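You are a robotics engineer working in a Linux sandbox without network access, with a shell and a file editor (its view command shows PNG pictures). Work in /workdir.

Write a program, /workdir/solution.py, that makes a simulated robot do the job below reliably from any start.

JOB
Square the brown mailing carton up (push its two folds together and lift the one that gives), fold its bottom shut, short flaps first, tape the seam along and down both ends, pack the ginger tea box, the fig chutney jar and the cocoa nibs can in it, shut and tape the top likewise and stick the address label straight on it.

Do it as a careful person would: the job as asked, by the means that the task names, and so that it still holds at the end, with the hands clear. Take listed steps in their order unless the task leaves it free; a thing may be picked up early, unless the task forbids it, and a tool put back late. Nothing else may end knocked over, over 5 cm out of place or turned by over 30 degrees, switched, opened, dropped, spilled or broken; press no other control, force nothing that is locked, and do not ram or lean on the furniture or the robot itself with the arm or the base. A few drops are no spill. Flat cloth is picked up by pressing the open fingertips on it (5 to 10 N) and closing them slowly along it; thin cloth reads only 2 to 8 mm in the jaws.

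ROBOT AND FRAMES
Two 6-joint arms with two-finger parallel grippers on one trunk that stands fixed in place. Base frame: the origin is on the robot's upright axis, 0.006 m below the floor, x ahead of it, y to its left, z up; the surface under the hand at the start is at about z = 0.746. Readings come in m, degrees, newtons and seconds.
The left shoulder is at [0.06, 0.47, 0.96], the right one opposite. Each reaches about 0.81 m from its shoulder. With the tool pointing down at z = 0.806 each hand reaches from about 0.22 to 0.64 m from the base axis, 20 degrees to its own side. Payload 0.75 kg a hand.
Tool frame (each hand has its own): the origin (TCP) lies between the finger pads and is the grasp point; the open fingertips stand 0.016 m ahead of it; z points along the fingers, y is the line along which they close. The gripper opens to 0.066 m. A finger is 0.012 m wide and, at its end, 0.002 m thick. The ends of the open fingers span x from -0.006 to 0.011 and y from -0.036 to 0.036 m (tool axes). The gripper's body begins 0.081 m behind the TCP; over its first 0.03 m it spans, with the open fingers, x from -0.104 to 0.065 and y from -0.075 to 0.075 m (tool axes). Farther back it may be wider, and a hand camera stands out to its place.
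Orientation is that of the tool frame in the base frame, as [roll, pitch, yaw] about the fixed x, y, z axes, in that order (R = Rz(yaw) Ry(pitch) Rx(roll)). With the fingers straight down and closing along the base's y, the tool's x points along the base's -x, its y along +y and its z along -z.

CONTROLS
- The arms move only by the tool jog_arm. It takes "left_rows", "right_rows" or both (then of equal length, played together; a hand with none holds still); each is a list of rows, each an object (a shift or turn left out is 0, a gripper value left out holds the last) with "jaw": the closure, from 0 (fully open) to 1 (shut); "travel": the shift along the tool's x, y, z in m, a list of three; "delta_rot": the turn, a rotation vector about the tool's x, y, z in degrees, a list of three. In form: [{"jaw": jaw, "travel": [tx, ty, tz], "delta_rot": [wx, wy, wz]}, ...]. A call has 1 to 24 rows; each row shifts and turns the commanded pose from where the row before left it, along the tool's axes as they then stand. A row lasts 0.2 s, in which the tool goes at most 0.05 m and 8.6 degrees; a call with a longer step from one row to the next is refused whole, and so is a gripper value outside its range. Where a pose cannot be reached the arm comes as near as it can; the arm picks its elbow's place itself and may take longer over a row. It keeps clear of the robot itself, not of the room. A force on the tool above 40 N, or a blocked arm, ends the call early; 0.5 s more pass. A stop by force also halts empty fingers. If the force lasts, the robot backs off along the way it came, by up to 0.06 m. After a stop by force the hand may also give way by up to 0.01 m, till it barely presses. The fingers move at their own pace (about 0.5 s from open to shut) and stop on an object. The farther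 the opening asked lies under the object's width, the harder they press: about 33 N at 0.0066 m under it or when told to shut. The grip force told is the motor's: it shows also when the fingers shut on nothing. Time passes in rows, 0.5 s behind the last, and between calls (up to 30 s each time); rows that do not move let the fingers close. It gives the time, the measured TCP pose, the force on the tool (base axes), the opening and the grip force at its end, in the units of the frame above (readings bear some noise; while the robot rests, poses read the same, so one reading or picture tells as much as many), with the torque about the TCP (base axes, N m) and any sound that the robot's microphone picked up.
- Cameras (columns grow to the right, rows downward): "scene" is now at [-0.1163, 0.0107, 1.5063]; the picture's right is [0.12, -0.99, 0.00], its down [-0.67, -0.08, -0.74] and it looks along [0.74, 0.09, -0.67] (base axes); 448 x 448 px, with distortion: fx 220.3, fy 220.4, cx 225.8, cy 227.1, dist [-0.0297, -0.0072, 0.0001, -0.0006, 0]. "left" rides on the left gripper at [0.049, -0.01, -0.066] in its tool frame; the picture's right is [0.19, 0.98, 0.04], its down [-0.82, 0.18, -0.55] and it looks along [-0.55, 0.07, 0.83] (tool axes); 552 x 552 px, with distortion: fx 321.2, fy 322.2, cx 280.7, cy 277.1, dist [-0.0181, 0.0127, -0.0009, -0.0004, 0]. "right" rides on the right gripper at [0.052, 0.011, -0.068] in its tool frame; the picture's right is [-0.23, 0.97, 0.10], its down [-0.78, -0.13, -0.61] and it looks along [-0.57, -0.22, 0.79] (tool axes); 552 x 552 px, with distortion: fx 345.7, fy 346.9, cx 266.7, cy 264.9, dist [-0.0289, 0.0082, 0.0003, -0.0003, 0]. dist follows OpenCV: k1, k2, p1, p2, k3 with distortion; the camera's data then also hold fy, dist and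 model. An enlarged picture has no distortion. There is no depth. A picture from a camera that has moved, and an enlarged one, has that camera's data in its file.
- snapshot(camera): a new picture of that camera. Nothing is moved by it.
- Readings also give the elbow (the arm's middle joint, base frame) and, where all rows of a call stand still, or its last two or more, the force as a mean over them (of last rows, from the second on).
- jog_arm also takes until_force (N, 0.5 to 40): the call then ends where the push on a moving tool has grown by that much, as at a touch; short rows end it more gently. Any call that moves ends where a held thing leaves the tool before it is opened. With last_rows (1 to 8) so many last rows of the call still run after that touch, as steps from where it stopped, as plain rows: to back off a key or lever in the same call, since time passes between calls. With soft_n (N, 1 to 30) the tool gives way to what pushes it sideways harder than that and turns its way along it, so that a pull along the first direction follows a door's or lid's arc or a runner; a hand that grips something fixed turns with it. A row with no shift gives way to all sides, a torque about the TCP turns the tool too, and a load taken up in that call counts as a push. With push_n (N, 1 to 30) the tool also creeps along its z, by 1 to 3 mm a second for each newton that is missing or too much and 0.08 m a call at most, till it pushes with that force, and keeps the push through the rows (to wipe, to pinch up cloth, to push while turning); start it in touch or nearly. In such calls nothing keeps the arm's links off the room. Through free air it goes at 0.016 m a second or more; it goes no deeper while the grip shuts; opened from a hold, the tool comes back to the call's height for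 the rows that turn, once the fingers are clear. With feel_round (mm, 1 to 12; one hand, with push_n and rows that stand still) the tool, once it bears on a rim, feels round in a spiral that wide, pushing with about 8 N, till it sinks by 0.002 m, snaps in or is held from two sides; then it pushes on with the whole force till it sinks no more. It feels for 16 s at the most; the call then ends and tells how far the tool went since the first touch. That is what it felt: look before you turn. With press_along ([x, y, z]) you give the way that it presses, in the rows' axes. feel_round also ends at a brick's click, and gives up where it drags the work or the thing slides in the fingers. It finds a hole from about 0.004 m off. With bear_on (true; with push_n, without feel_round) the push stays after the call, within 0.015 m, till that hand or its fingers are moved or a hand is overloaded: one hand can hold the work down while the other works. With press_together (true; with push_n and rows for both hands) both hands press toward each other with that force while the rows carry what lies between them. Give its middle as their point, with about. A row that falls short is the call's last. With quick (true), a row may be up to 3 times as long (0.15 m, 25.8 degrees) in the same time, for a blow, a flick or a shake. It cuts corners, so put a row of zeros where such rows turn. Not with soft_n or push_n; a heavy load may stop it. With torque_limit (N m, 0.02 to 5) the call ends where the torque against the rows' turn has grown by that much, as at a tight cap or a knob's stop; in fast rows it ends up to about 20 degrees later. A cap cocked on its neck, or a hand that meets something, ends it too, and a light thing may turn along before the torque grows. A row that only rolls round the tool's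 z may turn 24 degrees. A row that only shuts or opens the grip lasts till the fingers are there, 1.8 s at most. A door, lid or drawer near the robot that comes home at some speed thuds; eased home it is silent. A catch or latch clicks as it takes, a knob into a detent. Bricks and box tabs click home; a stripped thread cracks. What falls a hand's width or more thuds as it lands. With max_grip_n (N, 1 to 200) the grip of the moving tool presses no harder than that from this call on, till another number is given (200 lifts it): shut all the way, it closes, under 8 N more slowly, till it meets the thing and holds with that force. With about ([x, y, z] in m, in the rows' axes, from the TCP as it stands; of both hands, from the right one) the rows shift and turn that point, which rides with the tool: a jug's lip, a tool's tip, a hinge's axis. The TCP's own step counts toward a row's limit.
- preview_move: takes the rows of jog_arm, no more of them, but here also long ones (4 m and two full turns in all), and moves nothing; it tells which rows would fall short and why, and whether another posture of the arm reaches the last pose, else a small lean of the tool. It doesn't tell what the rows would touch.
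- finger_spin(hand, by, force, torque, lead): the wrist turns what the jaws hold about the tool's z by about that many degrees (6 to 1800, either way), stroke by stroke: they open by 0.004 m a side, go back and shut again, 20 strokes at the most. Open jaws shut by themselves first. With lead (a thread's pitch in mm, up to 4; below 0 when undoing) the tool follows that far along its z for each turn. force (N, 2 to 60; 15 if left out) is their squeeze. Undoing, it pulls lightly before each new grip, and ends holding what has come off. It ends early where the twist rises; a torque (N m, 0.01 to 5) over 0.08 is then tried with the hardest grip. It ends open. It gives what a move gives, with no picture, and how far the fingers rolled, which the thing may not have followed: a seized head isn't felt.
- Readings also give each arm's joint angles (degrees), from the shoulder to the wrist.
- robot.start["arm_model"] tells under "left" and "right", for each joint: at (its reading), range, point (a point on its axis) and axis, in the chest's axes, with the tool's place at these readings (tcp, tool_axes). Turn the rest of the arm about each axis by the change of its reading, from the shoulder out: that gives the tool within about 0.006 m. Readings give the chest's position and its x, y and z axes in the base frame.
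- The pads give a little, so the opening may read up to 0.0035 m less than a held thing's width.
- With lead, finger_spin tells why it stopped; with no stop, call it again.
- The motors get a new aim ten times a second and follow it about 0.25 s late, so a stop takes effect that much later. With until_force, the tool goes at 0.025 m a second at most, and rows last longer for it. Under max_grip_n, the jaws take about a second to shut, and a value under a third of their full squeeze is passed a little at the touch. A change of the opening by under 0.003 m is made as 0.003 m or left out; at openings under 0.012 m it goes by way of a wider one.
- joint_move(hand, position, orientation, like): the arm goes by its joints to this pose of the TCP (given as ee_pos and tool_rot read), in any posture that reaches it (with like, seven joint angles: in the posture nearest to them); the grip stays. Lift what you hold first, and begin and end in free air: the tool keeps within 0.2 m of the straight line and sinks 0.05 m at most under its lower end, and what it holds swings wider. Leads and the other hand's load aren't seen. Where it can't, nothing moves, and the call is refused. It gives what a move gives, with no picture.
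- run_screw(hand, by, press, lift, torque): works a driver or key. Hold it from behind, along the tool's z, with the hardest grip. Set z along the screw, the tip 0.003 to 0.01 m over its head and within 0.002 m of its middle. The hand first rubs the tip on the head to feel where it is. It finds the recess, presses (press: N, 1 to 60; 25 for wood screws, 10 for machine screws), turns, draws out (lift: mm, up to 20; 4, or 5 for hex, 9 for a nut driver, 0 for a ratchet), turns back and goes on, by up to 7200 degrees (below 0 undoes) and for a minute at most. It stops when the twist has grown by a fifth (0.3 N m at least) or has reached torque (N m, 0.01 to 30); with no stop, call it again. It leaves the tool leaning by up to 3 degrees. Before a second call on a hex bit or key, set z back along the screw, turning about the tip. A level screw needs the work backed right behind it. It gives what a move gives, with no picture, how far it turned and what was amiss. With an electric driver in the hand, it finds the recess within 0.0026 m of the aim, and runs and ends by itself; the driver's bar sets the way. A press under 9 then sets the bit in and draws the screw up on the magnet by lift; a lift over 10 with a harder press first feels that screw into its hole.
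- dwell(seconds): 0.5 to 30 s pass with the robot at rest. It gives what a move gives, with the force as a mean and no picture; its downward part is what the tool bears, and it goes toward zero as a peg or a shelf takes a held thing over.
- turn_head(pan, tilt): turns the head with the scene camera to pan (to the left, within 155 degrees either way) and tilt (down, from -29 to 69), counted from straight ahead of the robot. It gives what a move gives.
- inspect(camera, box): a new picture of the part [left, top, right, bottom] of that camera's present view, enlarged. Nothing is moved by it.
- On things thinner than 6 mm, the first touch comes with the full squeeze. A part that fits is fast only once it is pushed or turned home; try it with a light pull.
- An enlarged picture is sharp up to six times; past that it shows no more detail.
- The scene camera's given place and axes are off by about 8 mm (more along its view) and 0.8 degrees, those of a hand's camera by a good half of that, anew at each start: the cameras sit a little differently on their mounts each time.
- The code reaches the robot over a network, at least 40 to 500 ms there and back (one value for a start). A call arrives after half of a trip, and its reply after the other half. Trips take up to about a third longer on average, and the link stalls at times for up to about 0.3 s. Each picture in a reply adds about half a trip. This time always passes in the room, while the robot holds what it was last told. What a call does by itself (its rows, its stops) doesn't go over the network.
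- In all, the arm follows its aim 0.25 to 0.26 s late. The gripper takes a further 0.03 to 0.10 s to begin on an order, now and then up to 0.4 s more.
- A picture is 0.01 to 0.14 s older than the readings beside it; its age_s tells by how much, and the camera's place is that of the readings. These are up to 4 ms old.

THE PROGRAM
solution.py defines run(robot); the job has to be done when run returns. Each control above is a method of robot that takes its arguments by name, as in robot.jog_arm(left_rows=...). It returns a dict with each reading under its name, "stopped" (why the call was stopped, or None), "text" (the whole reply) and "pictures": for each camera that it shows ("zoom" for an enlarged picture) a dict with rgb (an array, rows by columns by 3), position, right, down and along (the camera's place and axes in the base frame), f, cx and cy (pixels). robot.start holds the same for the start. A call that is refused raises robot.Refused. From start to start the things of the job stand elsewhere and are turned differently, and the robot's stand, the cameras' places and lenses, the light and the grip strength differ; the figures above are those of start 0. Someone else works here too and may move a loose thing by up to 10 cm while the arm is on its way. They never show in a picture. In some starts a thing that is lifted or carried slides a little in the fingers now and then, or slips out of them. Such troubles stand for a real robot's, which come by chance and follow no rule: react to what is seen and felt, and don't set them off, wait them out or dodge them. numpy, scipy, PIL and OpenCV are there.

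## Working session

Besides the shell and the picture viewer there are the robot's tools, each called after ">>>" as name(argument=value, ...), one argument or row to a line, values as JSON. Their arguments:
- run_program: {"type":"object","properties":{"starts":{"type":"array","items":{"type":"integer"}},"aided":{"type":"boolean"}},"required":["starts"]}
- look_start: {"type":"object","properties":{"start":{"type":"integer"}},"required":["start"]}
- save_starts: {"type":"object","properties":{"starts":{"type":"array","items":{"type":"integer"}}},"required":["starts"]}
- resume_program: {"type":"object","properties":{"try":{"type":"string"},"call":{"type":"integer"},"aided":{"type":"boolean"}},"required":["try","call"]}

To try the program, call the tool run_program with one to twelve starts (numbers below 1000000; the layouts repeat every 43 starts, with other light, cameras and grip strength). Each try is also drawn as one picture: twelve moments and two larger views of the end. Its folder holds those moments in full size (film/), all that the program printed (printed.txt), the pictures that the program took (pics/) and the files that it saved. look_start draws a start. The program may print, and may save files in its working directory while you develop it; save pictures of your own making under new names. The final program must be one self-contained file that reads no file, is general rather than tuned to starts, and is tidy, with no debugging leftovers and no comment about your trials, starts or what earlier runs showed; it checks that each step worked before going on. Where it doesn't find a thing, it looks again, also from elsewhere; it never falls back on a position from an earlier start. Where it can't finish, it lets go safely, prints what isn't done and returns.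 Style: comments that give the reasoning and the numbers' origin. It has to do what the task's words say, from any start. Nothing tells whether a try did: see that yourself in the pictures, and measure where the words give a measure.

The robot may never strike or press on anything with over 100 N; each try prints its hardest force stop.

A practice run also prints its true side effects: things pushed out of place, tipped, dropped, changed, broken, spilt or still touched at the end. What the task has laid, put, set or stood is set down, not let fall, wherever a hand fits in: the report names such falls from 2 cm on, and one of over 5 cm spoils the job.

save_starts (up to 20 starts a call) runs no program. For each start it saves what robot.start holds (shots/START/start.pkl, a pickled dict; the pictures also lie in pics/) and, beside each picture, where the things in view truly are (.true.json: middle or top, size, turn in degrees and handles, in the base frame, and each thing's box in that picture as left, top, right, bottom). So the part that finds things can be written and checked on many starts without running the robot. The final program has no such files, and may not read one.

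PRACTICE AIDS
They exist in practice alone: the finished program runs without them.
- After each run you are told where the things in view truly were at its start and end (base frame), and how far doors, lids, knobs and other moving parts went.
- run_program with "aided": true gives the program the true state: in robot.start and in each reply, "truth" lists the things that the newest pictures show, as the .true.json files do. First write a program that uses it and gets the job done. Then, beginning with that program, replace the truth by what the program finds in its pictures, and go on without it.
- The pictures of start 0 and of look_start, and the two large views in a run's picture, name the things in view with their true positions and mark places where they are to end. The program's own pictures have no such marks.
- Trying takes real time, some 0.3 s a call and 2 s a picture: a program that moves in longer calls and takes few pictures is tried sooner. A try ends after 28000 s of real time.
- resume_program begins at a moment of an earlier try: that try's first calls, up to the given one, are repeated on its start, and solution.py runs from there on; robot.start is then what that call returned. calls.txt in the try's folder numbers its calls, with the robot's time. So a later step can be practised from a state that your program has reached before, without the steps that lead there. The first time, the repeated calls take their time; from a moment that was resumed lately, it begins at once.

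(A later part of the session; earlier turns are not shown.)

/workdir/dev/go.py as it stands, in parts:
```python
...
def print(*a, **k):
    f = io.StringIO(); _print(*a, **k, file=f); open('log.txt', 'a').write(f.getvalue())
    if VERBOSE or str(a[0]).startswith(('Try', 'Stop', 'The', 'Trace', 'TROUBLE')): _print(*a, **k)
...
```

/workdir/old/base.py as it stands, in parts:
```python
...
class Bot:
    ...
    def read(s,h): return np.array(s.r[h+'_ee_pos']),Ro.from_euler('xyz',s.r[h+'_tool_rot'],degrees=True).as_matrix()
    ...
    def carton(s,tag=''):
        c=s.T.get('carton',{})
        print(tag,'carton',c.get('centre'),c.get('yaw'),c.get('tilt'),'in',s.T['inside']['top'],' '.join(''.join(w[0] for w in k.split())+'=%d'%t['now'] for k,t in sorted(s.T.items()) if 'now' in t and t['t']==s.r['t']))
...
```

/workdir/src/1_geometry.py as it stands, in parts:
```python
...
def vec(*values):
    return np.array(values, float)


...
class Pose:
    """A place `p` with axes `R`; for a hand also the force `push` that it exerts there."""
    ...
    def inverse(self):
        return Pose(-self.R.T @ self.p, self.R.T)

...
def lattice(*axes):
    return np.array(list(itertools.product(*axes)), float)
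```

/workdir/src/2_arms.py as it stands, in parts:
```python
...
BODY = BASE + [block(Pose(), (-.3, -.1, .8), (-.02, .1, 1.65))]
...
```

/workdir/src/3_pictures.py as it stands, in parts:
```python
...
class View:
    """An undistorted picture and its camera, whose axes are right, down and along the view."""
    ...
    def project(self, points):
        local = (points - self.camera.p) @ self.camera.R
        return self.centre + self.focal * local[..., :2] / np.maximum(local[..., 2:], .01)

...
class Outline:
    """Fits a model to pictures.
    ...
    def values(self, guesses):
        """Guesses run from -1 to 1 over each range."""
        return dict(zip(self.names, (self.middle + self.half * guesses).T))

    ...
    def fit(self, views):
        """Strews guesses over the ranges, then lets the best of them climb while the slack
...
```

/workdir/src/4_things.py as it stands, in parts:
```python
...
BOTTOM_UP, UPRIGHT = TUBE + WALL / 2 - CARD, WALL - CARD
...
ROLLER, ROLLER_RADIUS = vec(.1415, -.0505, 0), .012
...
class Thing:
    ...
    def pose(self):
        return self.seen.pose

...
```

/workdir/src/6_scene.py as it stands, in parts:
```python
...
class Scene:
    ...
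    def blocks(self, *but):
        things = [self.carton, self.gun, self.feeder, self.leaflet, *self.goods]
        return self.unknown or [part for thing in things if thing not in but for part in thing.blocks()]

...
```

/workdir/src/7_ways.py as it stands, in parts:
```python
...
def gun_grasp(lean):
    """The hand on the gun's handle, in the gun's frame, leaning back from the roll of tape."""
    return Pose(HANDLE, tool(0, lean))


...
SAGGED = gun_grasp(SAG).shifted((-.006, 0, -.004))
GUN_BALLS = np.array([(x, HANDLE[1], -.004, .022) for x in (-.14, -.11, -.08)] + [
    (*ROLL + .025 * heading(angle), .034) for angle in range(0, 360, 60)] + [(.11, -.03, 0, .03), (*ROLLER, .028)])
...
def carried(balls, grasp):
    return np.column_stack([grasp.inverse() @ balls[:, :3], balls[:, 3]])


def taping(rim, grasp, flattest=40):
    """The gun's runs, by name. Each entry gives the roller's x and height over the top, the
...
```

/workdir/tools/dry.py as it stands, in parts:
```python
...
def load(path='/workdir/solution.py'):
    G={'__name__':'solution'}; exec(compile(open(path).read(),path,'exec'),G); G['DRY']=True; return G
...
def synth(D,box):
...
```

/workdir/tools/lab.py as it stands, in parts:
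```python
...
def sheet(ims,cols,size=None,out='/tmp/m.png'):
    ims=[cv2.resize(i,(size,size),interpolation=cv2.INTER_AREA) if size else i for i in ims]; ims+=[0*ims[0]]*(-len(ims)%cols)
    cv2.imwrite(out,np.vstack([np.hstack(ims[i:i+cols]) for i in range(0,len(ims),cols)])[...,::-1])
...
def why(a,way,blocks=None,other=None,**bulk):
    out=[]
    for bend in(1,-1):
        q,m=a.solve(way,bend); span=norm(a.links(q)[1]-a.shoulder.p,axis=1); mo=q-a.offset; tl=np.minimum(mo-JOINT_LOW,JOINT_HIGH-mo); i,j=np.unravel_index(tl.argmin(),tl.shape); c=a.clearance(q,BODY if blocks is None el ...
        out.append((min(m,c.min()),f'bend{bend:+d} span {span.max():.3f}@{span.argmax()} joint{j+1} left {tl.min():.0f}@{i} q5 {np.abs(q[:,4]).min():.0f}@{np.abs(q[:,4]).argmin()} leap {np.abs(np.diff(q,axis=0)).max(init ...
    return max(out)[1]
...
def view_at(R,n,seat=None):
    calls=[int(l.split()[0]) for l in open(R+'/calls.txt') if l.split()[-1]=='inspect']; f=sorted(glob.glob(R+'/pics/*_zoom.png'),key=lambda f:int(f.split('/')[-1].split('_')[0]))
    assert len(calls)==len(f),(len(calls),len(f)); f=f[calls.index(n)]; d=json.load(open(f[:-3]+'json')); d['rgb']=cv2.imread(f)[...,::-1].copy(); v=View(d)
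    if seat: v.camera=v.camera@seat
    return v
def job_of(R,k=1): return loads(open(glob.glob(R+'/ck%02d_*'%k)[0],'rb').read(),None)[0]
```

```bash
cd /workdir && grep -n "leaflet" old/src_0900/6_scene.py old/src_0800/6_scene.py; grep -h "look leaflet" runs/105_*/log.txt runs/108_*/log.txt | grep -v "q0.[1-5]" | head -30; grep -c "look leaflet" runs/10[58]_*/log.txt; python3 - <<'E'
exec(open('tools/lab.py').read())
R='runs/108_start132'
ims=[view_at(R,n).rgb for n in (55,56,57)]
sheet(ims,3,450)
E
```

```text
old/src_0900/6_scene.py:26:        self.carton = self.gun = self.feeder = self.leaflet = None
old/src_0900/6_scene.py:29:        # far middle of the table, where a leaflet stands up.
old/src_0900/6_scene.py:34:        things = [self.carton, self.gun, self.feeder, self.leaflet, *self.goods]
old/src_0900/6_scene.py:171:        self.leaflet = Thing('leaflet', leaflet, leaflet_room, Pose(facing.p), 30)
old/src_0900/6_scene.py:178:        for thing in (self.carton, self.gun, self.feeder, self.leaflet, *self.goods):
old/src_0900/6_scene.py:186:        outline = Outline(table_sides, self.leaflet.pose, y=.15, yaw=14)
old/src_0800/6_scene.py:26:        self.carton = self.gun = self.feeder = self.leaflet = None
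old/src_0800/6_scene.py:29:        # far middle of the table, where a leaflet stands up.
old/src_0800/6_scene.py:34:        things = [self.carton, self.gun, self.feeder, self.leaflet, *self.goods]
old/src_0800/6_scene.py:159:        self.leaflet = Thing('leaflet', leaflet, leaflet_room, Pose(facing.p), 30)
old/src_0800/6_scene.py:166:        for thing in (self.carton, self.gun, self.feeder, self.leaflet, *self.goods):
old/src_0800/6_scene.py:174:        outline = Outline(table_sides, self.leaflet.pose, y=.15, yaw=14)
  61 look leaflet q0.96 (0.678 -0.216 3) moved [ 2 -1]  err [ 2 -3] -0 
  61 look leaflet q0.96 (0.551 -0.443 -11) moved [1 0]  err [2 1] 0 
  61 look leaflet q0.98 (0.661 -0.370 -4) moved [1 0]  err [8 0] 1 
  66 look leaflet q0.97 (0.609 -0.239 13) moved [1 0]  err [ 1 -2] 1 
  61 look leaflet q0.92 (0.587 -0.369 -16) moved [0 1]  err [6 2] 0 
  61 look leaflet q0.95 (0.649 -0.227 7) moved [1 0]  err [-2 -8] -1 
  61 look leaflet q0.94 (0.700 -0.163 3) moved [ 2 -1]  err [3 3] 0 
  61 look leaflet q0.94 (0.604 -0.222 -2) moved [0 1]  err [ 1 -3] 0 
  61 look leaflet q0.96 (0.587 -0.116 -9) moved [1 0]  err [-3  3] 0 
  61 look leaflet q0.87 (0.651 -0.073 15) moved [1 0]  err [4 2] 0 
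  58 look leaflet q0.95 (0.616 -0.406 -3) moved [ 1 -1]  err [7 6] 1 
  58 look leaflet q0.95 (0.540 -0.323 -14) moved [ 0 -1]  err [-4 -4] -0 
  58 look leaflet q0.95 (0.651 -0.310 -15) moved [0 0]  err [ 1 -1] -0 
  58 look leaflet q0.92 (0.580 -0.355 -4) moved [ 1 -1]  err [-3 -6] 1 
  58 look leaflet q0.96 (0.580 -0.354 -18) moved [0 0]  err [-2  1] 0 
  58 look leaflet q0.94 (0.675 -0.154 1) moved [ 1 -1]  err [4 2] -0 
  58 look leaflet q0.93 (0.648 -0.326 -5) moved [ 1 -1]  err [ 4 -3] 1 
  58 look leaflet q0.96 (0.554 -0.284 -7) moved [1 1]  err [-3  3] -0 
  58 look leaflet q0.96 (0.587 -0.116 -9) moved [1 0]  err [-3  3] 0 
runs/105_start129/log.txt:1
runs/105_start135/log.txt:1
runs/105_start137/log.txt:1
runs/105_start140/log.txt:1
runs/105_start141/log.txt:1
runs/105_start142/log.txt:1
runs/105_start143/log.txt:1
runs/105_start145/log.txt:1
runs/105_start146/log.txt:1
runs/105_start148/log.txt:1
runs/108_start130/log.txt:1
runs/108_start131/log.txt:1
runs/108_start132/log.txt:60
runs/108_start133/log.txt:1
runs/108_start134/log.txt:1
runs/108_start136/log.txt:1
runs/108_start138/log.txt:1
runs/108_start139/log.txt:1
runs/108_start144/log.txt:1
runs/108_start146/log.txt:1
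```

View /tmp/m.png

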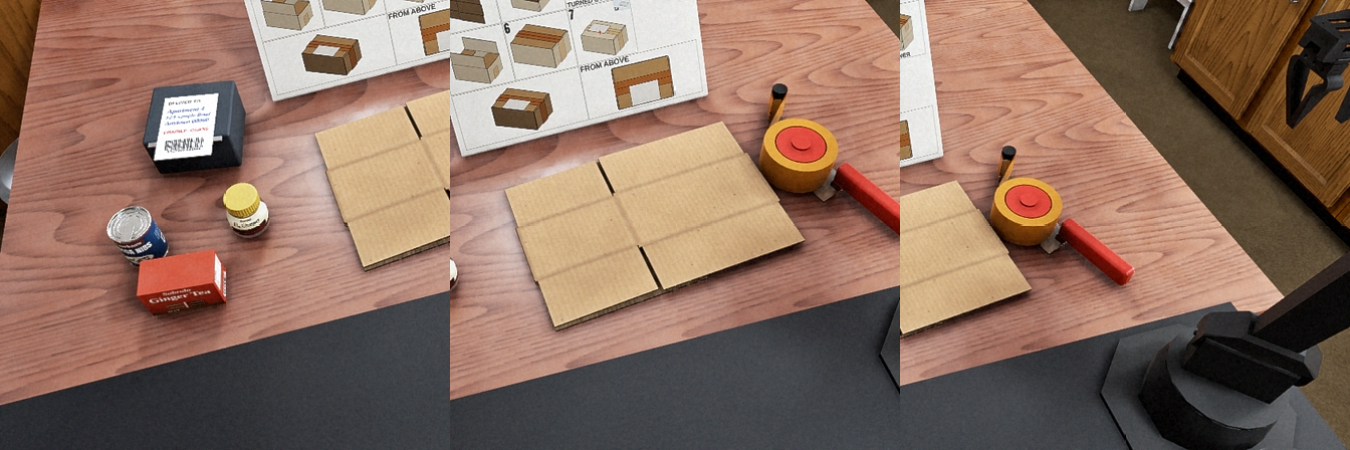

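```bash
cd /workdir && cat tools/ed.py | head -20; grep -n "def synth" -A14 tools/dry.py; ls runs/108_start132/pics | head -8; python3 - <<'E'
exec(open('tools/lab.py').read())
from multiprocessing import Pool
def one(R):
    f=sorted(glob.glob(R+'/pics/*_scene.png'))[-1]; d=json.load(open(f[:-3]+'json')); d['rgb']=cv2.imread(f)[...,::-1].copy()
    w=View(d); far=Pose((.62,-.25,.742))
    pixels=w.project(far@lattice((-.15,.25),(-.45,.45),(0,.27))); size=448
    half=np.clip(np.ptp(pixels,axis=0).max()/2+7,size/12,size/2); mid=np.clip((pixels.min(0)+pixels.max(0))/2,half,size-half)
    v=View(dry.synth({'scene':d},[*mid-half,*mid+half]))
    s=Outline(leaflet,far,x=.26,y=.26,yaw=30).fit([v])
    l=[x for x in open(R+'/log.txt') if 'look leaflet' in x][0]
    return R[5:],round(half),round(s.quality,2),s.pose.p.round(3)[:2],round(s.pose.yaw),l[18:45]
for r in Pool(8).map(one,sorted(glob.glob('runs/10[58]_*'))): print(*r)
E
```

```text
"""sub(old, new): replace once in whichever src/dev file holds it"""
import glob
def sub(old,new):
    hits=[f for f in glob.glob('/workdir/src/*.py')+['/workdir/dev/go.py','/workdir/dev/dev.py'] if old in open(f).read()]
    assert len(hits)==1 and open(hits[0]).read().count(old)==1,(hits,old)
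    s=open(hits[0]).read(); open(hits[0],'w').write(s.replace(old,new))
def cut(start,end,new):
    """replace from `start` up to (not including) `end`"""
    hits=[f for f in glob.glob('/workdir/src/*.py')+['/workdir/dev/go.py'] if start in open(f).read()]
    assert len(hits)==1 and open(hits[0]).read().count(start)==1,(hits,start)
    s=open(hits[0]).read(); a=s.index(start); b=s.index(end,a+len(start)) if end else len(s); open(hits[0],'w').write(s[:a]+new+s[b:])
54:def synth(D,box):
55-    c=D['scene']; l,t,r,b=box; k=448/max(r-l,b-t)
56-    p=dict(position=c['position'],right=c['right'],down=c['down'],along=c['along'],f=c['f']*k,cx=(c['cx']+.5-l)*k-.5,cy=(c['cy']+.5-t)*k-.5)
57-    out=np.zeros((448,448,3),np.uint8)
58-    for q in [c]+D['over']+D['tiles']:
59-        H=Kof(p)@axes(p).T@axes(q)@np.linalg.inv(Kof(q)); k=q['f']/p['f']
60-        im=cv2.GaussianBlur(q['rgb'],(0,0),.45*k) if k>1.5 else q['rgb']
61-        m=cv2.warpPerspective(np.pad(np.ones((444,444),np.uint8),2),H,(448,448),flags=cv2.INTER_NEAREST)>0
62-        if m.any(): out[m]=cv2.warpPerspective(im,H,(448,448),flags=cv2.INTER_CUBIC)[m]
63-    return dict(p,rgb=out)
64-if __name__=='__main__':
65-    os.makedirs('/tmp/dry',exist_ok=True); os.chdir('/tmp/dry')
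66-    for st in sys.argv[1:] or ['16']:
67-        os.makedirs('/tmp/dry/'+st,exist_ok=True); os.chdir('/tmp/dry/'+st); G=load(); R=Stub(G,st); t=time.time(); G['run'](R); print(f'== dry {st}: {R.calls} calls, {R.pics} pics, sim {R.t:.0f} s, cpu {time.time()-t:.0f} s',flush=True)
000_left.json
000_left.png
000_right.json
000_right.png
000_scene.json
000_scene.png
007_scene.json
007_scene.pngmultiprocessing.pool.RemoteTraceback: 
"""
Traceback (most recent call last):
  File "<stdin>", line 8, in one
  File "/workdir/tools/dry.py", line 58, in synth
    for q in [c]+D['over']+D['tiles']:
                 ~^^^^^^^^
KeyError: 'over'
"""

The above exception was the direct cause of the following exception:

Traceback (most recent call last):
  File "<stdin>", line 12, in <module>
KeyError: 'over'
```

```bash
cd /workdir && nproc && python3 - <<'E'
exec(open('tools/lab.py').read())
from multiprocessing import Pool
def one(R):
    f=sorted(glob.glob(R+'/pics/*_scene.png'))[-1]; d=json.load(open(f[:-3]+'json')); d['rgb']=cv2.imread(f)[...,::-1].copy()
    w=View(d); far=Pose((.62,-.25,.742))
    pixels=w.project(far@lattice((-.15,.25),(-.45,.45),(0,.27))); size=448
    half=np.clip(np.ptp(pixels,axis=0).max()/2+7,size/12,size/2); mid=np.clip((pixels.min(0)+pixels.max(0))/2,half,size-half)
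    v=View(dry.synth({'scene':d,'over':[],'tiles':[]},[*mid-half,*mid+half]))
    s=Outline(leaflet,far,x=.26,y=.26,yaw=30).fit([v])
    l=[x for x in open(R+'/log.txt') if 'look leaflet' in x][0]
    return R[5:],round(half),round(s.quality,2),s.pose.p.round(3)[:2],round(s.pose.yaw),l[18:45]
for r in Pool(8).map(one,sorted(glob.glob('runs/10[58]_*'))): print(*r)
E
```

```text
2
105_start129 141 0.87 [ 0.67  -0.223] 2 q0.96 (0.678 -0.216 3) move
105_start135 136 0.82 [ 0.556 -0.448] -11 q0.96 (0.551 -0.443 -11) mo
105_start137 118 0.85 [ 0.66  -0.374] -4 q0.98 (0.661 -0.370 -4) mov
105_start140 115 0.85 [ 0.597 -0.251] 12 q0.97 (0.609 -0.239 13) mov
105_start141 115 0.56 [ 0.54  -0.375] -17 q0.92 (0.587 -0.369 -16) mo
105_start142 141 0.73 [ 0.672 -0.219] 5 q0.95 (0.649 -0.227 7) move
105_start143 123 0.72 [ 0.693 -0.156] 5 q0.94 (0.700 -0.163 3) move
105_start145 106 0.9 [ 0.609 -0.238] 0 q0.94 (0.604 -0.222 -2) mov
105_start146 151 0.85 [ 0.592 -0.098] -10 q0.96 (0.587 -0.116 -9) mov
105_start148 138 0.7 [ 0.659 -0.056] 15 q0.87 (0.651 -0.073 15) mov
108_start130 141 0.75 [ 0.614 -0.423] -2 q0.95 (0.616 -0.406 -3) mov
108_start131 136 0.92 [ 0.537 -0.31 ] -13 q0.95 (0.540 -0.323 -14) mo
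108_start132 134 0.61 [ 0.606 -0.172] 9 q0.33 (0.587 -0.569 -2) mov
108_start133 134 0.91 [ 0.664 -0.305] -15 q0.95 (0.651 -0.310 -15) mo
108_start134 113 0.77 [ 0.562 -0.343] -5 q0.92 (0.580 -0.355 -4) mov
108_start136 129 0.77 [ 0.582 -0.354] -18 q0.96 (0.580 -0.354 -18) mo
108_start138 111 0.69 [ 0.665 -0.139] 2 q0.94 (0.675 -0.154 1) move
108_start139 124 0.77 [ 0.629 -0.33 ] -5 q0.93 (0.648 -0.326 -5) mov
108_start144 149 0.85 [ 0.553 -0.275] -7 q0.96 (0.554 -0.284 -7) mov
108_start146 151 0.85 [ 0.592 -0.098] -10 q0.96 (0.587 -0.116 -9) mov
```

```bash
cd /workdir && for s in 131 134 136; do grep -n -m1 -B14 "TROUBLE" runs/108_start$s/log.txt | cut -c1-170 | head -16; echo; done
```

```text
49-  141 look standing_carton q0.85 (0.331 -0.213 -76) moved [-1  0] skew=90.3 near=1.36 far=-4.37
50-        true tilt 90 yaw -75.0 mid [ 0.338 -0.211  0.873] bbf=0 btf=0 bw=91 fbf=0 lbf=0 ltf=-0 lw=89 rbf=-0 rtf=-0 rw=89
51-  159 look standing_carton q0.84 (0.338 -0.208 -75) moved [6 5] skew=91.4 near=51.6 far=42.3
52-        true tilt 90 yaw -74.0 mid [ 0.342 -0.205  0.873] bbf=46 btf=2 bw=91 fbf=52 ftf=1 lbf=88 ltf=-0 lw=89 rbf=87 rtf=-0 rw=89
53-== 4 tape the bottom n=159 t=410
54-  160 look standing_carton q0.83 (0.338 -0.208 -75) moved [0 1] skew=90.9 near=50.5 far=41.7
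55-        true tilt 90 yaw -74.0 mid [ 0.342 -0.205  0.873] bbf=46 btf=2 bw=91 fbf=52 ftf=1 lbf=88 ltf=-0 lw=89 rbf=87 rw=89
56-  160 enter right 0.003 #4 [-51. -12. 128.   0.  64. -38.] ['take_gun', 'hover']
57-  162 look tape_gun(hand) q0.78 (0.228 -0.658 -14) moved [3 1]  err [-7 -3] -0 
58-  163 grip right off [1 1 1] width 22.6
59-  170 gauge: roller moved [18  0 -3] lean 37 | grip 32.5 true h[  2   0 -10] slope 111 side -3 roller [195 -19 168] wall [-114    4]
60-  172 look standing_carton q0.82 (0.338 -0.207 -75) moved [0 0] skew=91.1 near=49.7 far=73.9
61-        true tilt 90 yaw -74.0 mid [ 0.342 -0.205  0.873] bbf=46 btf=2 bw=91 fbf=52 ftf=1 lbf=88 ltf=-0 lw=89 rbf=87 rw=89
62-  173 enter right -0.005 #4 [  36.  -29.  114.  -34.   52. -156.] ['tape', 'lay_strip']
63:TROUBLE n=173 tape lay_strip enter: the right hand has no room or no reach for its way

120-        true tilt 90 yaw -78.0 mid [ 0.35  -0.227  0.791] bbf=90 btf=0 bw=91 fbf=90 ftf=1 ltf=-0 lw=89 rbf=90 rtf=0 rw=89
121-== 8 pack the cocoa nibs can n=281 t=702
122-  282 look can q0.22 (0.536 -0.265 24) moved [0 1] width=0.0491 height=0.0694 err [ 1 -2] 0 [0.052, 0.052, 0.074]
123-  283 look can q0.51 (0.599 -0.178 24) moved [62 88] width=0.0516 height=0.073 err [64 85] 0 [0.052, 0.052, 0.074]
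124-  284 look can q0.48 (0.599 -0.178 24) moved [0 1] width=0.0508 height=0.0814 err [64 85] 0 [0.052, 0.052, 0.074]
125-  287 look can q0.35 (0.549 -0.269 24) moved [12 -4] width=0.0482 height=0.062 err [14 -6] 0 [0.052, 0.052, 0.074]
126-  288 look can q0.50 (0.629 -0.338 24) moved [ 93 -73] width=0.0551 height=0.0627 err [ 94 -75] 0 [0.052, 0.052, 0.074]
127-  289 look can q0.50 (0.629 -0.339 24) moved [ 0 -1] width=0.0545 height=0.0629 err [ 94 -76] 0 [0.052, 0.052, 0.074]
128-  293 look can q0.61 (0.546 -0.016 24) moved [-17   3] width=0.0514 height=0.0798 err [ 11 247] 0 [0.052, 0.052, 0.074]
129-  294 look can q0.59 (0.545 -0.017 24) moved [-2  0] width=0.0506 height=0.081 err [ 10 246] 0 [0.052, 0.052, 0.074]
130-  295 look can q0.37 (0.594 -0.540 24) moved [  7 -12] width=0.048 height=0.0808 err [  59 -277] 0 [0.052, 0.052, 0.074]
131-  297 look can(hand) q0.56 (0.578 -0.013 24) moved [15  6] width=0.059 height=0.0621 err [ 43 250] 0 [0.052, 0.052, 0.074]
132-  300 look can(hand) q0.51 (0.568 -0.014 24) moved [20  4] width=0.0571 height=0.0639 err [ 33 249] 0 [0.052, 0.052, 0.074]
133-  303 look can(hand) q0.43 (0.593 -0.535 24) moved [ 6 -6] width=0.062 height=0.0739 err [  58 -272] 0 [0.052, 0.052, 0.074]
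134:TROUBLE n=304 pack find: the cocoa nibs can is not to be seen as it should be

50-  136 look standing_carton q0.86 (0.343 -0.212 -76) moved [0 0] skew=87.6 near=1.26 far=-4.4
51-        true tilt 90 yaw -75.0 mid [ 0.349 -0.215  0.873] bbf=0 btf=0 bw=94 fbf=0 lbf=-0 ltf=0 lw=86 rbf=0 rtf=-0 rw=86
52-  154 look standing_carton q0.83 (0.351 -0.207 -74) moved [7 5] skew=91.4 near=51.5 far=41.2
53-        true tilt 90 yaw -74.0 mid [ 0.351 -0.209  0.873] bbf=44 btf=2 bw=91 fbf=52 ftf=0 lbf=88 ltf=0 lw=89 rbf=87 rtf=-0 rw=89
54-== 4 tape the bottom n=154 t=394
55-  155 look standing_carton q0.84 (0.349 -0.207 -74) moved [-1  0] skew=91.3 near=49.9 far=37.9
56-        true tilt 90 yaw -74.0 mid [ 0.351 -0.209  0.873] bbf=44 btf=2 bw=91 fbf=52 ftf=0 lbf=88 ltf=0 lw=89 rbf=87
57-  155 enter right 0.005 #4 [-45. -12. 129.  -0.  63. -40.] ['take_gun', 'hover']
58-  157 look tape_gun(hand) q0.79 (0.240 -0.636 -6) moved [2 1]  err [-3  1] 0 
59-  158 grip right off [-1  0  1] width 22.3
60-  165 gauge: roller moved [ 13   0 -18] lean 41 | grip 26.6 true h[ 0  2 -6] slope 112 side 0 roller [196 -23 174] wall [-110    0]
61-  167 look standing_carton q0.81 (0.349 -0.207 -74) moved [0 0] skew=91.2 near=50.7 far=42.4
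62-        true tilt 90 yaw -74.0 mid [ 0.351 -0.209  0.873] bbf=44 btf=2 bw=91 fbf=52 ftf=0 lbf=88 ltf=0 lw=89 rbf=87
63-  168 enter right -0.007 #4 [  34.  -27.  111.  -30.   53. -160.] ['tape', 'lay_strip']
64:TROUBLE n=168 tape lay_strip enter: the right hand has no room or no reach for its way
```

```bash
cd /workdir && cat src/2_arms.py
```

```text
# -------------------------------------------------------------------------------------- arms

# The chain of the arm model: the upper arm is cranked, and the three wrist axes meet in a point.
UPPER_ARM, CRANK, FOREARM, HAND = .3058, 11.24, .3, .1998
JOINT_LOW = vec(-175, -104, 2, -175, -105, -175)
JOINT_HIGH = vec(175, 70, 160, 175, 126, 175)
# How the soft joints lag behind their motors' aim: stiffness (N m / rad), the angle that
# friction holds back, and per m of lever of the arm's own weight, the droop and further friction.
STIFFNESS = vec(150, 265, 227, 78, 37, 10)
FRICTION = vec(.19, .25, .46, .24, .26, .2)
DROOP, DRAG = vec(0, 2, 1.25, 5, 3, 0), vec(0, 1.4, 0, 0, 0, 0)

# The fingers end in an edge along the tool's x: its middle, and its corners on the hand's slim
# and bulky sides. Then the back of a shut finger, 0.02 m from its end.
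TIP, HEEL, TOE = vec(.003, 0, .016), vec(.009, 0, .016), vec(-.003, 0, .016)
KNUCKLE = vec(.005, .011, -.004)
WIDE, AMPLE = .066, .02
NOTHING = np.zeros((0, 4))
# The hand as balls (x, y, z, radius): the rail, the camera, the housing on the bulky side with
# its bracket, the motor. Then one finger, with y counted outwards from its pad.
HAND_BALLS = np.array([(.002, y, -.086, .027) for y in (-.055, -.028, 0, .028, .055)] + [
    (.052, 0, -.08, .022), (-.09, 0, -.118, .035), (-.045, 0, -.12, .025),
    (0, 0, -.125, .036), (0, 0, -.165, .04), (0, 0, -.2, .045)])
FINGER_BALLS = np.array([(.003, .002, .011, .005), (.003, .005, -.004, .01),
                         (.003, .009, -.025, .016), (.002, .01, -.052, .026)])
# The robot's own plate with the foot of each arm on it, and then the mast of its head.
BASE = [block(Pose(), (-.2, -.61, .75), (.182, .61, .835))] + [
    block(Pose((.06, y, .8)), (-half, -half, 0), (half, half, height))
    for y in (.47, -.47) for half, height in ((.075, .12), (.055, .19))]
BODY = BASE + [block(Pose(), (-.3, -.1, .8), (-.02, .1, 1.65))]


class Arm:
    """One arm: its kinematics, its bulk and what its motors were last told."""

    def __init__(self, side):
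        self.side = side
        sign = 1 if side == 'left' else -1
        self.mirror = vec(-sign, 1, 1, -sign, 1, -sign)
        self.told = Pose((.06, .47 * sign, .96))
        self.shoulder = self.told       # how the arm truly stands, from the calibration
        self.offset = np.zeros(6)       # true angles less the readings, likewise
        self.seat = Pose()              # how its camera sits, likewise
        self.read = np.zeros(6)         # the last readings
        self.motors = np.zeros(6)       # the angles that the motors aim at
        self.anchored = False           # whether these are known for sure
        self.q = np.zeros(6)            # the true angles that this is meant to give
        self.slide = np.zeros(6)        # which way each joint last moved, -1 to 1
        self.push = ZERO
        self.width = WIDE               # the jaws' opening as read
        self.hold()

    def hold(self, balls=NOTHING, weight=0, middle=ZERO, point=TIP, give=0):
        """Notes what the hand carries (tool frame), the point with which it then pushes, and how
        far a push twists it between the jaws (rad / N m); the other way round it wedges tight."""
        self.load, self.weight, self.middle, self.point, self.give = balls, weight, middle, point, give

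    def links(self, q):
        """Elbow, wrist, the tool's axes and the six joint axes, for one posture or many."""
        waist = self.shoulder.R @ turn('z', q[..., 0])
        elbow = self.shoulder.p + waist @ turn('y', q[..., 1] + CRANK) @ Z * UPPER_ARM
        fore = waist @ turn('y', q[..., 1] + q[..., 2]) @ turn('z', q[..., 3])
        R = fore @ turn('y', q[..., 4]) @ turn('z', q[..., 5])
        axes = np.stack([waist @ Z, waist @ Y, waist @ Y, fore @ Z, fore @ Y, R @ Z], -2)
        return elbow, elbow + fore @ Z * FOREARM, R, axes

    def pose_at(self, q):
        _, wrist, R, _ = self.links(q)
        return Pose(wrist + R @ Z * HAND, R)

    @property
    def aim(self):
        """Where the hand is meant to be."""
        return self.pose_at(self.q).shifted(ZERO, self.push)

    @property
    def pose(self):
        """Where the hand is."""
        return self.pose_at(self.read + self.offset)

    @property
    def height(self):
        """Of the point with which it pushes."""
        return (self.pose @ self.point)[2]

    def as_told(self, q):
        """The pose that the robot itself takes these angles to give."""
        return self.told @ self.shoulder.inverse() @ self.pose_at(q)

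    def camera(self, told, read):
        """Where the hand's camera truly was, from its told place at these readings."""
        return self.pose_at(read + self.offset) @ self.as_told(read).inverse() @ told @ self.seat

    def travel_left(self, q):
        motors = q - self.offset
        return np.minimum(motors - JOINT_LOW, JOINT_HIGH - motors).min(-1)

    def solve(self, poses, bend):
        """The postures along a way, elbow up and with the wrist bent to the side `bend` (1 or -1).
        With them, how far the way keeps from a stretched arm, a joint's end and a straight wrist
        (where two joints whirl), on the scale of a clearance: 2 mm for a degree."""
        R = self.shoulder.R.T @ np.array([pose.R for pose in poses])
        x, y, z = (self.shoulder.inverse() @ np.array([pose.p for pose in poses]) - R[..., 2] * HAND).T
        span = np.sqrt(x * x + y * y + z * z)
        slope, waist = atan2(np.hypot(x, y), z), atan2(y, x)
        upper, lower = (np.degrees(np.arccos(np.clip((a * a + span * span - b * b) / (2 * a * span), -1, 1)))
                        for a, b in ((UPPER_ARM, FOREARM), (FOREARM, UPPER_ARM)))
        W = turn('y', -slope - lower) @ turn('z', -waist) @ R
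        q = np.column_stack([waist, slope - upper - CRANK, upper + lower + CRANK,
                             atan2(bend * W[:, 1, 2], bend * W[:, 0, 2]),
                             bend * atan2(np.hypot(W[:, 0, 2], W[:, 1, 2]), W[:, 2, 2]),
                             atan2(bend * W[:, 2, 1], -bend * W[:, 2, 0])])
        leap = np.abs(np.diff(q, axis=0)).max(initial=0)
        angle = min(self.travel_left(q).min() - 2, .7 * (np.abs(q[:, 4]).min() - 4), 130 - leap)
        return q, min(.002 * angle, .595 - span.max())

    def balls(self, q, width=None, load=None):
        """Middles and radii of the balls round the load, fingers, hand, forearm and upper arm."""
        elbow, wrist, R, _ = self.links(np.atleast_2d(q))
        finger = FINGER_BALLS + vec(0, (self.width if width is None else width) / 2, 0, 0)
        hand = np.vstack([self.load if load is None else load,
                          finger, finger * vec(1, -1, 1, 1), HAND_BALLS])
        along = np.linspace(.2, 1, 5)[:, None]
        middles = [wrist[:, None] + (hand[:, :3] + Z * HAND) @ R.transpose(0, 2, 1),
                   wrist[:, None] + (elbow - wrist)[:, None] * along,
                   elbow[:, None] + (self.shoulder.p - elbow)[:, None] * along[:3]]
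        return np.concatenate(middles, 1), np.r_[hand[:, 3], np.full(8, .045)]

    def clearance(self, q, blocks, other=None, **bulk):
        """For each posture, the gap to the blocks, to the other arm and to its own links."""
        middles, radii = self.balls(q, **bulk)
        # The last eleven balls are the wrist and the links: four adjoin the hand, and one the foot.
        gap = (distance_to(blocks, middles) - radii)[:, :-1].min(1)
        pairs = [(middles[:, :-11], radii[:-11], middles[:, -7:], radii[-7:] - .01)]
        if other:
            pairs.append((middles, radii, *other.balls(other.q)))
        for a, ra, b, rb in pairs:
            apart = np.sqrt(((a[:, :, None] - b[:, None]) ** 2).sum(-1)) - ra[:, None] - rb
            gap = np.minimum(gap, apart.min((1, 2)))
        return gap

    def choose(self, ways, blocks, other=None, enough=AMPLE, **bulk):
        """Of several ways (lists of poses) the first with enough to spare in reach and room, or else
        the one with the most: its margin, the way and its postures."""
        best = None
        for way in ways:
            options = [self.solve(way, bend) for bend in (1, -1)]
            for path, margin in sorted(options, key=lambda option: np.abs(option[0][0] - self.q).max()):
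                if best is None or margin > best.margin:
                    margin = min(margin, self.clearance(path, blocks, other, **bulk).min(), AMPLE)
                    if best is None or margin > best.margin:
                        best = SimpleNamespace(margin=margin, way=way, path=path)
            if best.margin >= enough:
                break
        return best

    def lag(self, q, push):
        """By how much the joints rest short of their motors' aim."""
        elbow, wrist, R, axes = self.links(q)
        origins = np.array([self.shoulder.p, self.shoulder.p, elbow, wrist, wrist, wrist])
        pushing, bearing = (np.cross(axes, wrist + R @ (Z * HAND + point) - origins) @ force
                            for point, force in ((self.point, push), (self.middle, Z * self.weight)))
        flex = (pushing + bearing) / STIFFNESS + vec(0, 0, 0, 0, 0, self.give * max(pushing[5], 0))
        lever = (np.outer([1.6, 1.6, 0, 0, 0, 0], elbow - self.shoulder.p)
                 + np.outer([1.2, 1.2, 1.2, 0, 0, 0], wrist - elbow) + R @ Z * .05)
        lever = np.cross(axes, lever) @ Z
        return np.degrees(flex) + DROOP * lever + (FRICTION + DRAG * abs(lever)) * self.slide

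    def felt(self, direction):
        """The push that way, by the lag of the last joint: it is the softest, with the least friction."""
        free, pushing = (self.lag(self.q, push)[5] for push in (ZERO, direction))
        return (self.motors[5] - self.read[5] - free) / (pushing - free)

    def lead(self, q, push):
        """Notes the next posture and gives the motors' aim that makes up for the joints' lag."""
        # Friction takes its full value within a tenth of a degree.
        self.slide = np.clip(self.slide + 10 * (q - self.q), -1, 1)
        self.q, self.push = q, push
        return q - self.offset + self.lag(q, push)

    def row(self, motors):
        """The jog_arm row that takes the commanded pose on to these angles."""
        step = self.pose_at(self.motors).inverse() @ self.pose_at(motors)
        self.motors = motors
        return {'travel': step.p.tolist(), 'delta_rot': twist_of(step.R).tolist()}

    def rows_between(self, a, b):
        """How many rows a step takes, a little under jog_arm's 0.05 m and 8.6 degrees each."""
        step = self.pose_at(a).inverse() @ self.pose_at(b)
        return max(norm(step.p) / .045, norm(twist_of(step.R)) / 7.8, np.abs(b - a).max() / 9)

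    def restart(self):
        """After a stop, the robot commands about the pose that it has measured."""
        self.motors, self.q = self.read, self.read + self.offset
        self.slide, self.push, self.anchored = np.zeros(6), ZERO, False


class Rig:
    """Moves the two arms."""

    def __init__(self, robot):
        self.robot = robot
        self.arms = self.left, self.right = Arm('left'), Arm('right')
        self.sounds = ''
        self.dice = np.random.default_rng(0)
        self.note(robot.start)
        for arm in self.arms:
            arm.restart()

    def other(self, arm):
        return self.right if arm is self.left else self.left

    def note(self, reply):
        for arm in self.arms:
            if arm.side + '_joint angles' in reply:
                arm.read = np.delete(reply[arm.side + '_joint angles'], 2) * arm.mirror
                arm.width = reply[arm.side + '_grip_width']
        self.sounds += ''.join(line for line in reply['text'].splitlines() if 'heard' in line)
        return reply

    def call(self, control, **arguments):
        try:
            return self.note(getattr(self.robot, control)(**arguments))
        except self.robot.Refused as refusal:
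            raise Trouble(f'{control} was refused: {refusal}') from None

    def anchor(self, arm):
        """Rows are relative; a joint_move on the spot makes the commanded pose a known one.
        Close by the other arm it is refused, and has to wait."""
        motors = arm.read + arm.lag(arm.read + arm.offset, ZERO)
        pose, q = arm.as_told(motors), arm.read + arm.offset
        with contextlib.suppress(Trouble):
            self.call('joint_move', hand=arm.side, position=pose.p.tolist(),
                      orientation=Rotation.from_matrix(pose.R).as_euler('xyz', degrees=True).tolist(),
                      like=np.insert(motors * arm.mirror, 2, 0).tolist())
            arm.motors, arm.q, arm.push, arm.anchored = motors, q, ZERO, True

    def play(self, paths, width=None, **options):
        """Plays {arm: [(posture, push), ...]} together, an entry a row where the limits allow."""
        rows = {arm: [] for arm in paths}
        for entries in zip(*paths.values()):
            legs = [(arm, arm.motors, arm.lead(*entry)) for arm, entry in zip(paths, entries)]
            parts = 1 + int(max(arm.rows_between(a, b) for arm, a, b in legs))
            for arm, a, b in legs:
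                rows[arm] += [arm.row(a + (b - a) * (k + 1) / parts) for k in range(parts)]
        if width is not None:
            for arm in paths:
                rows[arm][0]['jaw'] = float(np.clip(1 - width / WIDE, 0, 1))
        for first in range(0, max(map(len, rows.values())), 24):
            reply = self.call('jog_arm', **options,
                              **{arm.side + '_rows': rows[arm][first:first + 24] for arm in paths})
            if reply['stopped']:
                for arm in paths:
                    arm.restart()
                raise Trouble(f'a move was stopped: {reply["stopped"]}')
            if 'out of reach' in reply['text']:
                break
        if 'out of reach' in reply['text'] or any(np.abs(arm.read - arm.motors).max() > 25 for arm in paths):
            for arm in paths:
                arm.restart()
                self.anchor(arm)
            raise Astray('an arm could not follow its way')

    def trace(self, ways, step=.02, width=None):
        """Takes {arm: [pose, ...]} along straight lines, in step; `step` is the way per row."""
        lines = {arm: [arm.aim] for arm in ways}
        for poses in zip(*ways.values()):
            legs = [(lines[arm][-1], pose) for arm, pose in zip(ways, poses)]
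            # A turn counts like the way of a point 0.15 m out; a push grows by 3 N a row at most.
            count = 1 + int(max(max(norm(b.p - a.p) / step, norm(b.push - a.push) / 3,
                                    norm(twist_of(a.R.T @ b.R)) / min(6, 380 * step))
                                for a, b in legs))
            for arm, (a, b) in zip(ways, legs):
                lines[arm] += a.toward(b, np.arange(1, count + 1) / count)
        paths = {}
        for arm, line in lines.items():
            path, margin = arm.solve(line, np.sign(arm.q[4]))
            if margin < -.006:
                raise Trouble(f'the {arm.side} arm cannot reach along its way')
            paths[arm] = [(q, pose.push) for q, pose in zip(path, line)][1:]
        self.play(paths, width)

    def go(self, arm, *poses, **how):
        self.trace({arm: poses}, **how)

    def both(self, pairs, **how):
        self.trace(dict(zip(self.arms, zip(*pairs))), **how)

    def jaws(self, arm, width, force=200):
        self.play({arm: [(arm.q, arm.push)]}, width, max_grip_n=force)

    def route(self, arm, goal, blocks):
        """A clear path by the joints: straight, or else by way of one raised posture near each end."""
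        def line(a, b):
            return np.linspace(a, b, 2 + int(np.abs((b - a) * vec(2, 2, 2, 1, 1, 1)).max() / 5))

        def gaps(path):
            return arm.clearance(path, blocks, self.other(arm))

        # Keep 2.5 cm off everything; near an end that is closer, no closer than that end.
        ends = np.array([arm.q, goal])
        end_gaps = gaps(ends) - .003

        def clear(a, b):
            path = line(a, b)
            from_ends = np.abs(path[:, None] - ends).max(-1)
            return (gaps(path) > np.minimum(.025, (end_gaps + .0007 * from_ends).min(1))).all()

        if clear(*ends):
            return list(ends)
        exits = [[end] for end in ends]
        for spread in (6, 12, 20, 30, 45):
            for end, found in zip(ends, exits):
                for _ in range(10):
                    via = end + spread * (self.dice.normal(size=6) * vec(1, .5, .7, 1, 1, 1)
                                          - vec(0, 1, 0, 0, 0, 0))
                    if arm.travel_left(via) > 5 and via[2] > 25 and via[1] > -50 and clear(end, via):
                        found.append(via)
            ways = sorted(([arm.q, a, b, goal] for a, b in itertools.product(*exits)),
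                          key=lambda way: norm(np.diff(way, axis=0), axis=1).sum())
            for way in ways[:20] + ways[20::1 + len(ways) // 40]:
                if clear(way[1], way[2]):
                    return way
        raise Trouble(f'the {arm.side} arm finds no clear way')

    def travel(self, arm, goal, blocks, width=None, tries=3):
        """Takes the arm to a posture through free air, easing in and out; slower with a load."""
        if len(arm.load) and width is not None:
            raise Trouble(f'the {arm.side} hand is not free')
        if not arm.anchored:
            self.anchor(arm)
        corners = self.route(arm, goal, blocks)
        fine = np.vstack([np.linspace(a, b, 8) for a, b in zip(corners, corners[1:])])
        length = np.cumsum([0] + [arm.rows_between(a, b) for a, b in zip(fine, fine[1:])])
        time = np.linspace(0, 1, 3 + int(length[-1] * (2.2 if len(arm.load) else 1.4)))[1:]
        done = (time - np.sin(2 * np.pi * time) / 20) * length[-1]
        path = np.column_stack([ramp(done, length, joint) for joint in fine.T])
        try:
            self.play({arm: [(q, ZERO) for q in path]}, width)
        except Astray:
            # Where the wrist passes through straight, the robot may lose track; go on from there.
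            if tries == 1:
                raise
            self.travel(arm, goal, blocks, width, tries - 1)
```

```bash
cd /workdir && grep -h "lay_strip'\]" runs/10[58]_*/log.txt | grep "enter right" | awk '{print $4}' | sort -n | tr '\n' ' '; python3 - <<'E'
exec(open('tools/lab.py').read())
for R,mv,lean in (('runs/108_start131',(18,0,-3),37),('runs/108_start136',(13,0,-18),41)):
    j=job_of(R,4); s=j.scene; r=j.right
    g=gun_grasp(lean); d=SAGGED@g.inverse(); # shift so that the roller moved matches
    g=Pose(g.p+d.R.T@((d@ROLLER-ROLLER)-vec(*mv)/1000),g.R); d=SAGGED@g.inverse(); print((d@ROLLER-ROLLER).round(3), (g.p-SAGGED.p).round(3), 'work',j.work.pose.p.round(3),j.work.pose.yaw,j.work.margin, s.carton.pose.p.round(3), s.carton.pose.yaw)
    for nm,gg in (('sag',SAGGED),('seen',g)):
      for fr in (j.work.pose,s.carton.pose):
        way=fr@sum(taping(BOTTOM_UP,gg,42).values(),[])
        print(nm,why(r,way,BODY+s.blocks(s.carton,s.gun),width=.022,load=carried(GUN_BALLS,gg)))
E
```

```text
-0.007 -0.007 -0.005 -0.003 -0.002 -0.000 -0.000 0.000 0.001 0.001 0.001 0.001 0.001 0.002 0.002 0.002 0.002 0.003 0.004 0.004 0.005 0.005 0.005 0.006 0.007 0.007 0.008 0.008 0.008 0.008 0.009 0.010 0.010 0.011 0.011 0.011 0.011 [ 0.018  0.    -0.003] [-0.018  0.    -0.001] work [ 0.335 -0.215  0.746] -76.0 0.0054931740801319635 [ 0.338 -0.208  0.746] -75.36221471834949
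sag bend+1 span 0.576@17 joint6 left 20@0 q5 28@1 leap 53 clear 0.029@17
sag bend+1 span 0.580@17 joint6 left 20@0 q5 27@1 leap 54 clear 0.028@17
seen bend+1 span 0.595@17 joint6 left 18@0 q5 33@1 leap 57 clear 0.014@17
seen bend-1 span 0.599@17 joint5 left 1@17 q5 32@1 leap 58 clear 0.011@17
[ 0.013  0.    -0.018] [-0.013  0.     0.   ] work [ 0.35  -0.215  0.745] -76.0 0.00927923142260978 [ 0.351 -0.207  0.745] -74.26311156120508
sag bend+1 span 0.575@17 joint6 left 17@0 q5 25@1 leap 52 clear 0.032@17
sag bend+1 span 0.576@17 joint6 left 16@0 q5 24@1 leap 51 clear 0.032@17
seen bend-1 span 0.602@17 joint5 left 0@17 q5 34@1 leap 58 clear 0.003@17
seen bend-1 span 0.603@17 joint5 left 1@17 q5 34@1 leap 58 clear 0.004@17
```

```bash
cd /workdir && for R in runs/10[58]_*; do echo -n "${R:5} "; grep -E "gauge|take_gun', 'hover|look tape_gun\(hand" $R/log.txt | sed -E 's/.*enter right [-0-9.]+ (#[0-9]).*/\1/; s/.*gauge: roller moved (\[[^]]*\]) lean ([0-9]+).*true h(\[[^]]*\]).*/\1L\2h\3/; s/.*err (\[[^]]*\]).*/ | e\1/' | tr -s ' ' | tr '\n' ' ' | cut -c1-230; echo; done
```

```text
105_start129  | e[-4 -3] [ 0 0 -5]L38h[ 3 0 -5]  | e[-5 -4]  | e[-5 -4] [-3 0 -2]L36h[ 7 1 -4] [-1 0 13]L32h[ 7 2 -4]  | e[-5 -4]  | e[-5 -3] [ 1 0 -5]L38h[ 3 1 -5] [2 0 3]L36h[ 6 3 -4]  | e[-3 -4]  | e[-4 -4] [ 1 0 -2]L37h[ 3 1 -4] [2 0 3]L36

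105_start135  | e[-1 -1] [ 5 0 -13]L40h[ 1 1 -1]  | e[ 0 -1] [ 2 0 -10]L39h[3 1 1] [ 4 0 -6]L38h[2 0 0]  | e[1 0]  | e[ 0 -1] [ 2 0 -10]L39h[ 1 0 -1] [3 0 2]L35h[2 1 1]  | e[ 1 -2]  | e[-1 -1] [ 2 0 -1]L37h[1 1 1] [3 0 5]L35h[3 4 1]  | e[0 0] 

105_start137  | e[6 1] [-2 0 -2]L37h[ 4 -1 5]  | e[4 1]  | e[2 6] [ 1 0 -5]L38h[ 3 -2 6] [4 0 7]L34h[ 4 -1 6]  | e[4 0]  | e[8 1] [-1 0 -1]L37h[ 3 -2 5] [ 2 0 -1]L37h[3 2 5]  | e[3 3]  | e[8 2] [-3 0 -7]L38h[ 3 -2 5] [ 0 0 12]L33h[ 4 -1 4]  | 

105_start140  | e[0 4] #1  | e[-2 4] #0 [ 1 0 -9]L39h[ 3 2 -4]  | e[2 6]  | e[1 2] #0  | e[1 5]  | e[1 2] #0 [-1 0 1]L36h[ 3 3 -3] [ 0 0 10]L34h[ 6 6 -3]  | e[-2 4]  | e[1 2]  | e[21 -1]  | e[1 2] [-10 0 -3]L37h[ 6 2 -2] [-7 0 0]L36h[ 6 3 -1] 

105_start141  | e[4 3] [0 0 0]L37h[4 0 4] [3 0 4]L35h[ 3 -1 7]  | e[6 3]  | e[5 2] [-2 0 5]L36h[3 1 3] [ 3 0 11]L34h[3 1 6]  | e[6 2]  | e[5 1] [0 0 2]L36h[2 0 7] [3 0 6]L35h[3 0 6]  | e[5 1] 

105_start142  | e[-10 -4] [ 1 0 -1]L36h[ 4 -1 -9] [ 4 0 23]L29h[ 6 -1 -6]  | e[-9 -5]  | e[-9 -5] [ 1 0 -10]L39h[ 5 -1 -11] [ 4 0 -7]L38h[ 3 -1 -11]  | e[-10 -4] 

105_start143 #0  | e[ 5 -4] [ 2 0 -9]L38h[4 1 0] [ 4 0 -3]L37h[4 3 0]  | e[ 5 -4] #0  | e[ 4 -3] [ 1 0 -12]L38h[3 1 2] [ 4 0 -11]L39h[3 0 2]  | e[ 4 -3]  | e[ 5 -2] [-2 0 9]L35h[4 2 0] [-1 0 13]L34h[5 3 1]  | e[ 4 -3]  | e[ 6 -3] [ 0 0 -5]L37h

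105_start145  | e[-1 2] [ -1 0 -13]L40h[ 1 0 -5] [-1 0 -5]L37h[ 6 0 -2]  | e[-1 3]  | e[-1 2] [-6 0 -1]L37h[ 5 -1 -2] [-2 0 13]L32h[ 1 -1 -3]  | e[-2 3]  | e[-2 3] [-7 0 1]L36h[ 8 -1 -1] [0 0 6]L35h[5 0 1]  | e[-2 3]  | e[-2 3] [ 0 0 -8]L38h[ 

105_start146 #1  | e[-5 5] [-4 0 -6]L37h[ 6 3 -3]  | e[-7 2]  | e[-10 10] [-10 0 0]L36h[ 9 3 -3] [ 2 0 -4]L37h[ 1 3 -5]  | e[-7 3] 

105_start148  | e[-2 0] [ 1 0 -6]L38h[ 3 3 -3]  | e[-2 -1] #0  | e[-3 0] [ 0 0 -6]L38h[ 3 3 -2] [2 0 0]L37h[ 5 4 -2]  | e[-1 0]  | e[ 0 -1] [-1 0 -1]L37h[ 2 3 -2] [2 0 3]L37h[ 1 5 -3]  | e[-2 0] 

108_start130  | e[10 9] [-4 0 -6]L38h[0 4 6]  | e[8 6]  | e[7 5] [-1 0 6]L36h[2 3 4] [ 4 0 10]L34h[0 5 7]  | e[8 6]  | e[9 6] [ 0 0 -2]L36h[1 4 9] [3 0 5]L35h[2 6 8]  | e[9 7]  | e[8 6] [2 0 1]L37h[1 5 5] [ 1 0 10]L34h[6 4 8]  | e[10 9] 

108_start131 #4  | e[-7 -3] [18 0 -3]L37h[ 2 0 -10] #4  | e[-7 -2] [7 0 2]L35h[ 8 0 -8] [16 0 10]L34h[ 1 1 -10]  | e[-8 -3] 

108_start132 
108_start133 
108_start134  | e[-4 1] [-4 0 -6]L37h[ 3 0 -4]  | e[-4 1]  | e[-4 2] [-9 0 9]L34h[11 0 -7] [ 2 0 14]L33h[ 4 1 -6]  | e[-4 1] 

108_start136 #4  | e[-3 1] [ 13 0 -18]L41h[ 0 2 -6] #4  | e[-3 0] [ 8 0 -7]L37h[ 5 2 -1] [12 0 7]L33h[ 4 2 -2]  | e[-4 1] 

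108_start138  | e[-1 0] [ 1 0 -6]L38h[ 3 1 -1] [3 0 6]L35h[4 3 1]  | e[-1 0]  | e[-2 -1] [ 0 0 -3]L37h[0 1 0] [4 0 4]L36h[ 1 0 -1]  | e[-1 -1] 

108_start139 #1  | e[1 0] [ 1 0 -7]L38h[ 3 -1 -2] [3 0 9]L34h[ 4 -2 -1]  | e[1 1] #1  | e[1 1] [0 0 2]L37h[ 3 -2 -3] [ 0 0 16]L33h[6 0 0]  | e[3 0] 

108_start144  | e[0 5] [ 0 0 -10]L39h[ 2 4 -5] [6 0 5]L35h[5 3 0]  | e[-3 7]  | e[-2 6] [-14 0 -2]L36h[ 5 4 -1] [-12 0 -3]L36h[ 7 4 -2]  | e[-3 5] 

108_start146 #1  | e[-5 5] [-4 0 -4]L37h[ 7 4 -4]  | e[-6 5]  | e[-5 5] [ 3 0 -3]L37h[ 2 4 -5] [5 0 2]L36h[ 1 5 -5]  | e[-4 5]  | e[-6 2] [3 0 2]L35h[0 4 0] [3 0 8]L35h[ 2 4 -5]  | e[-3 5] 
```

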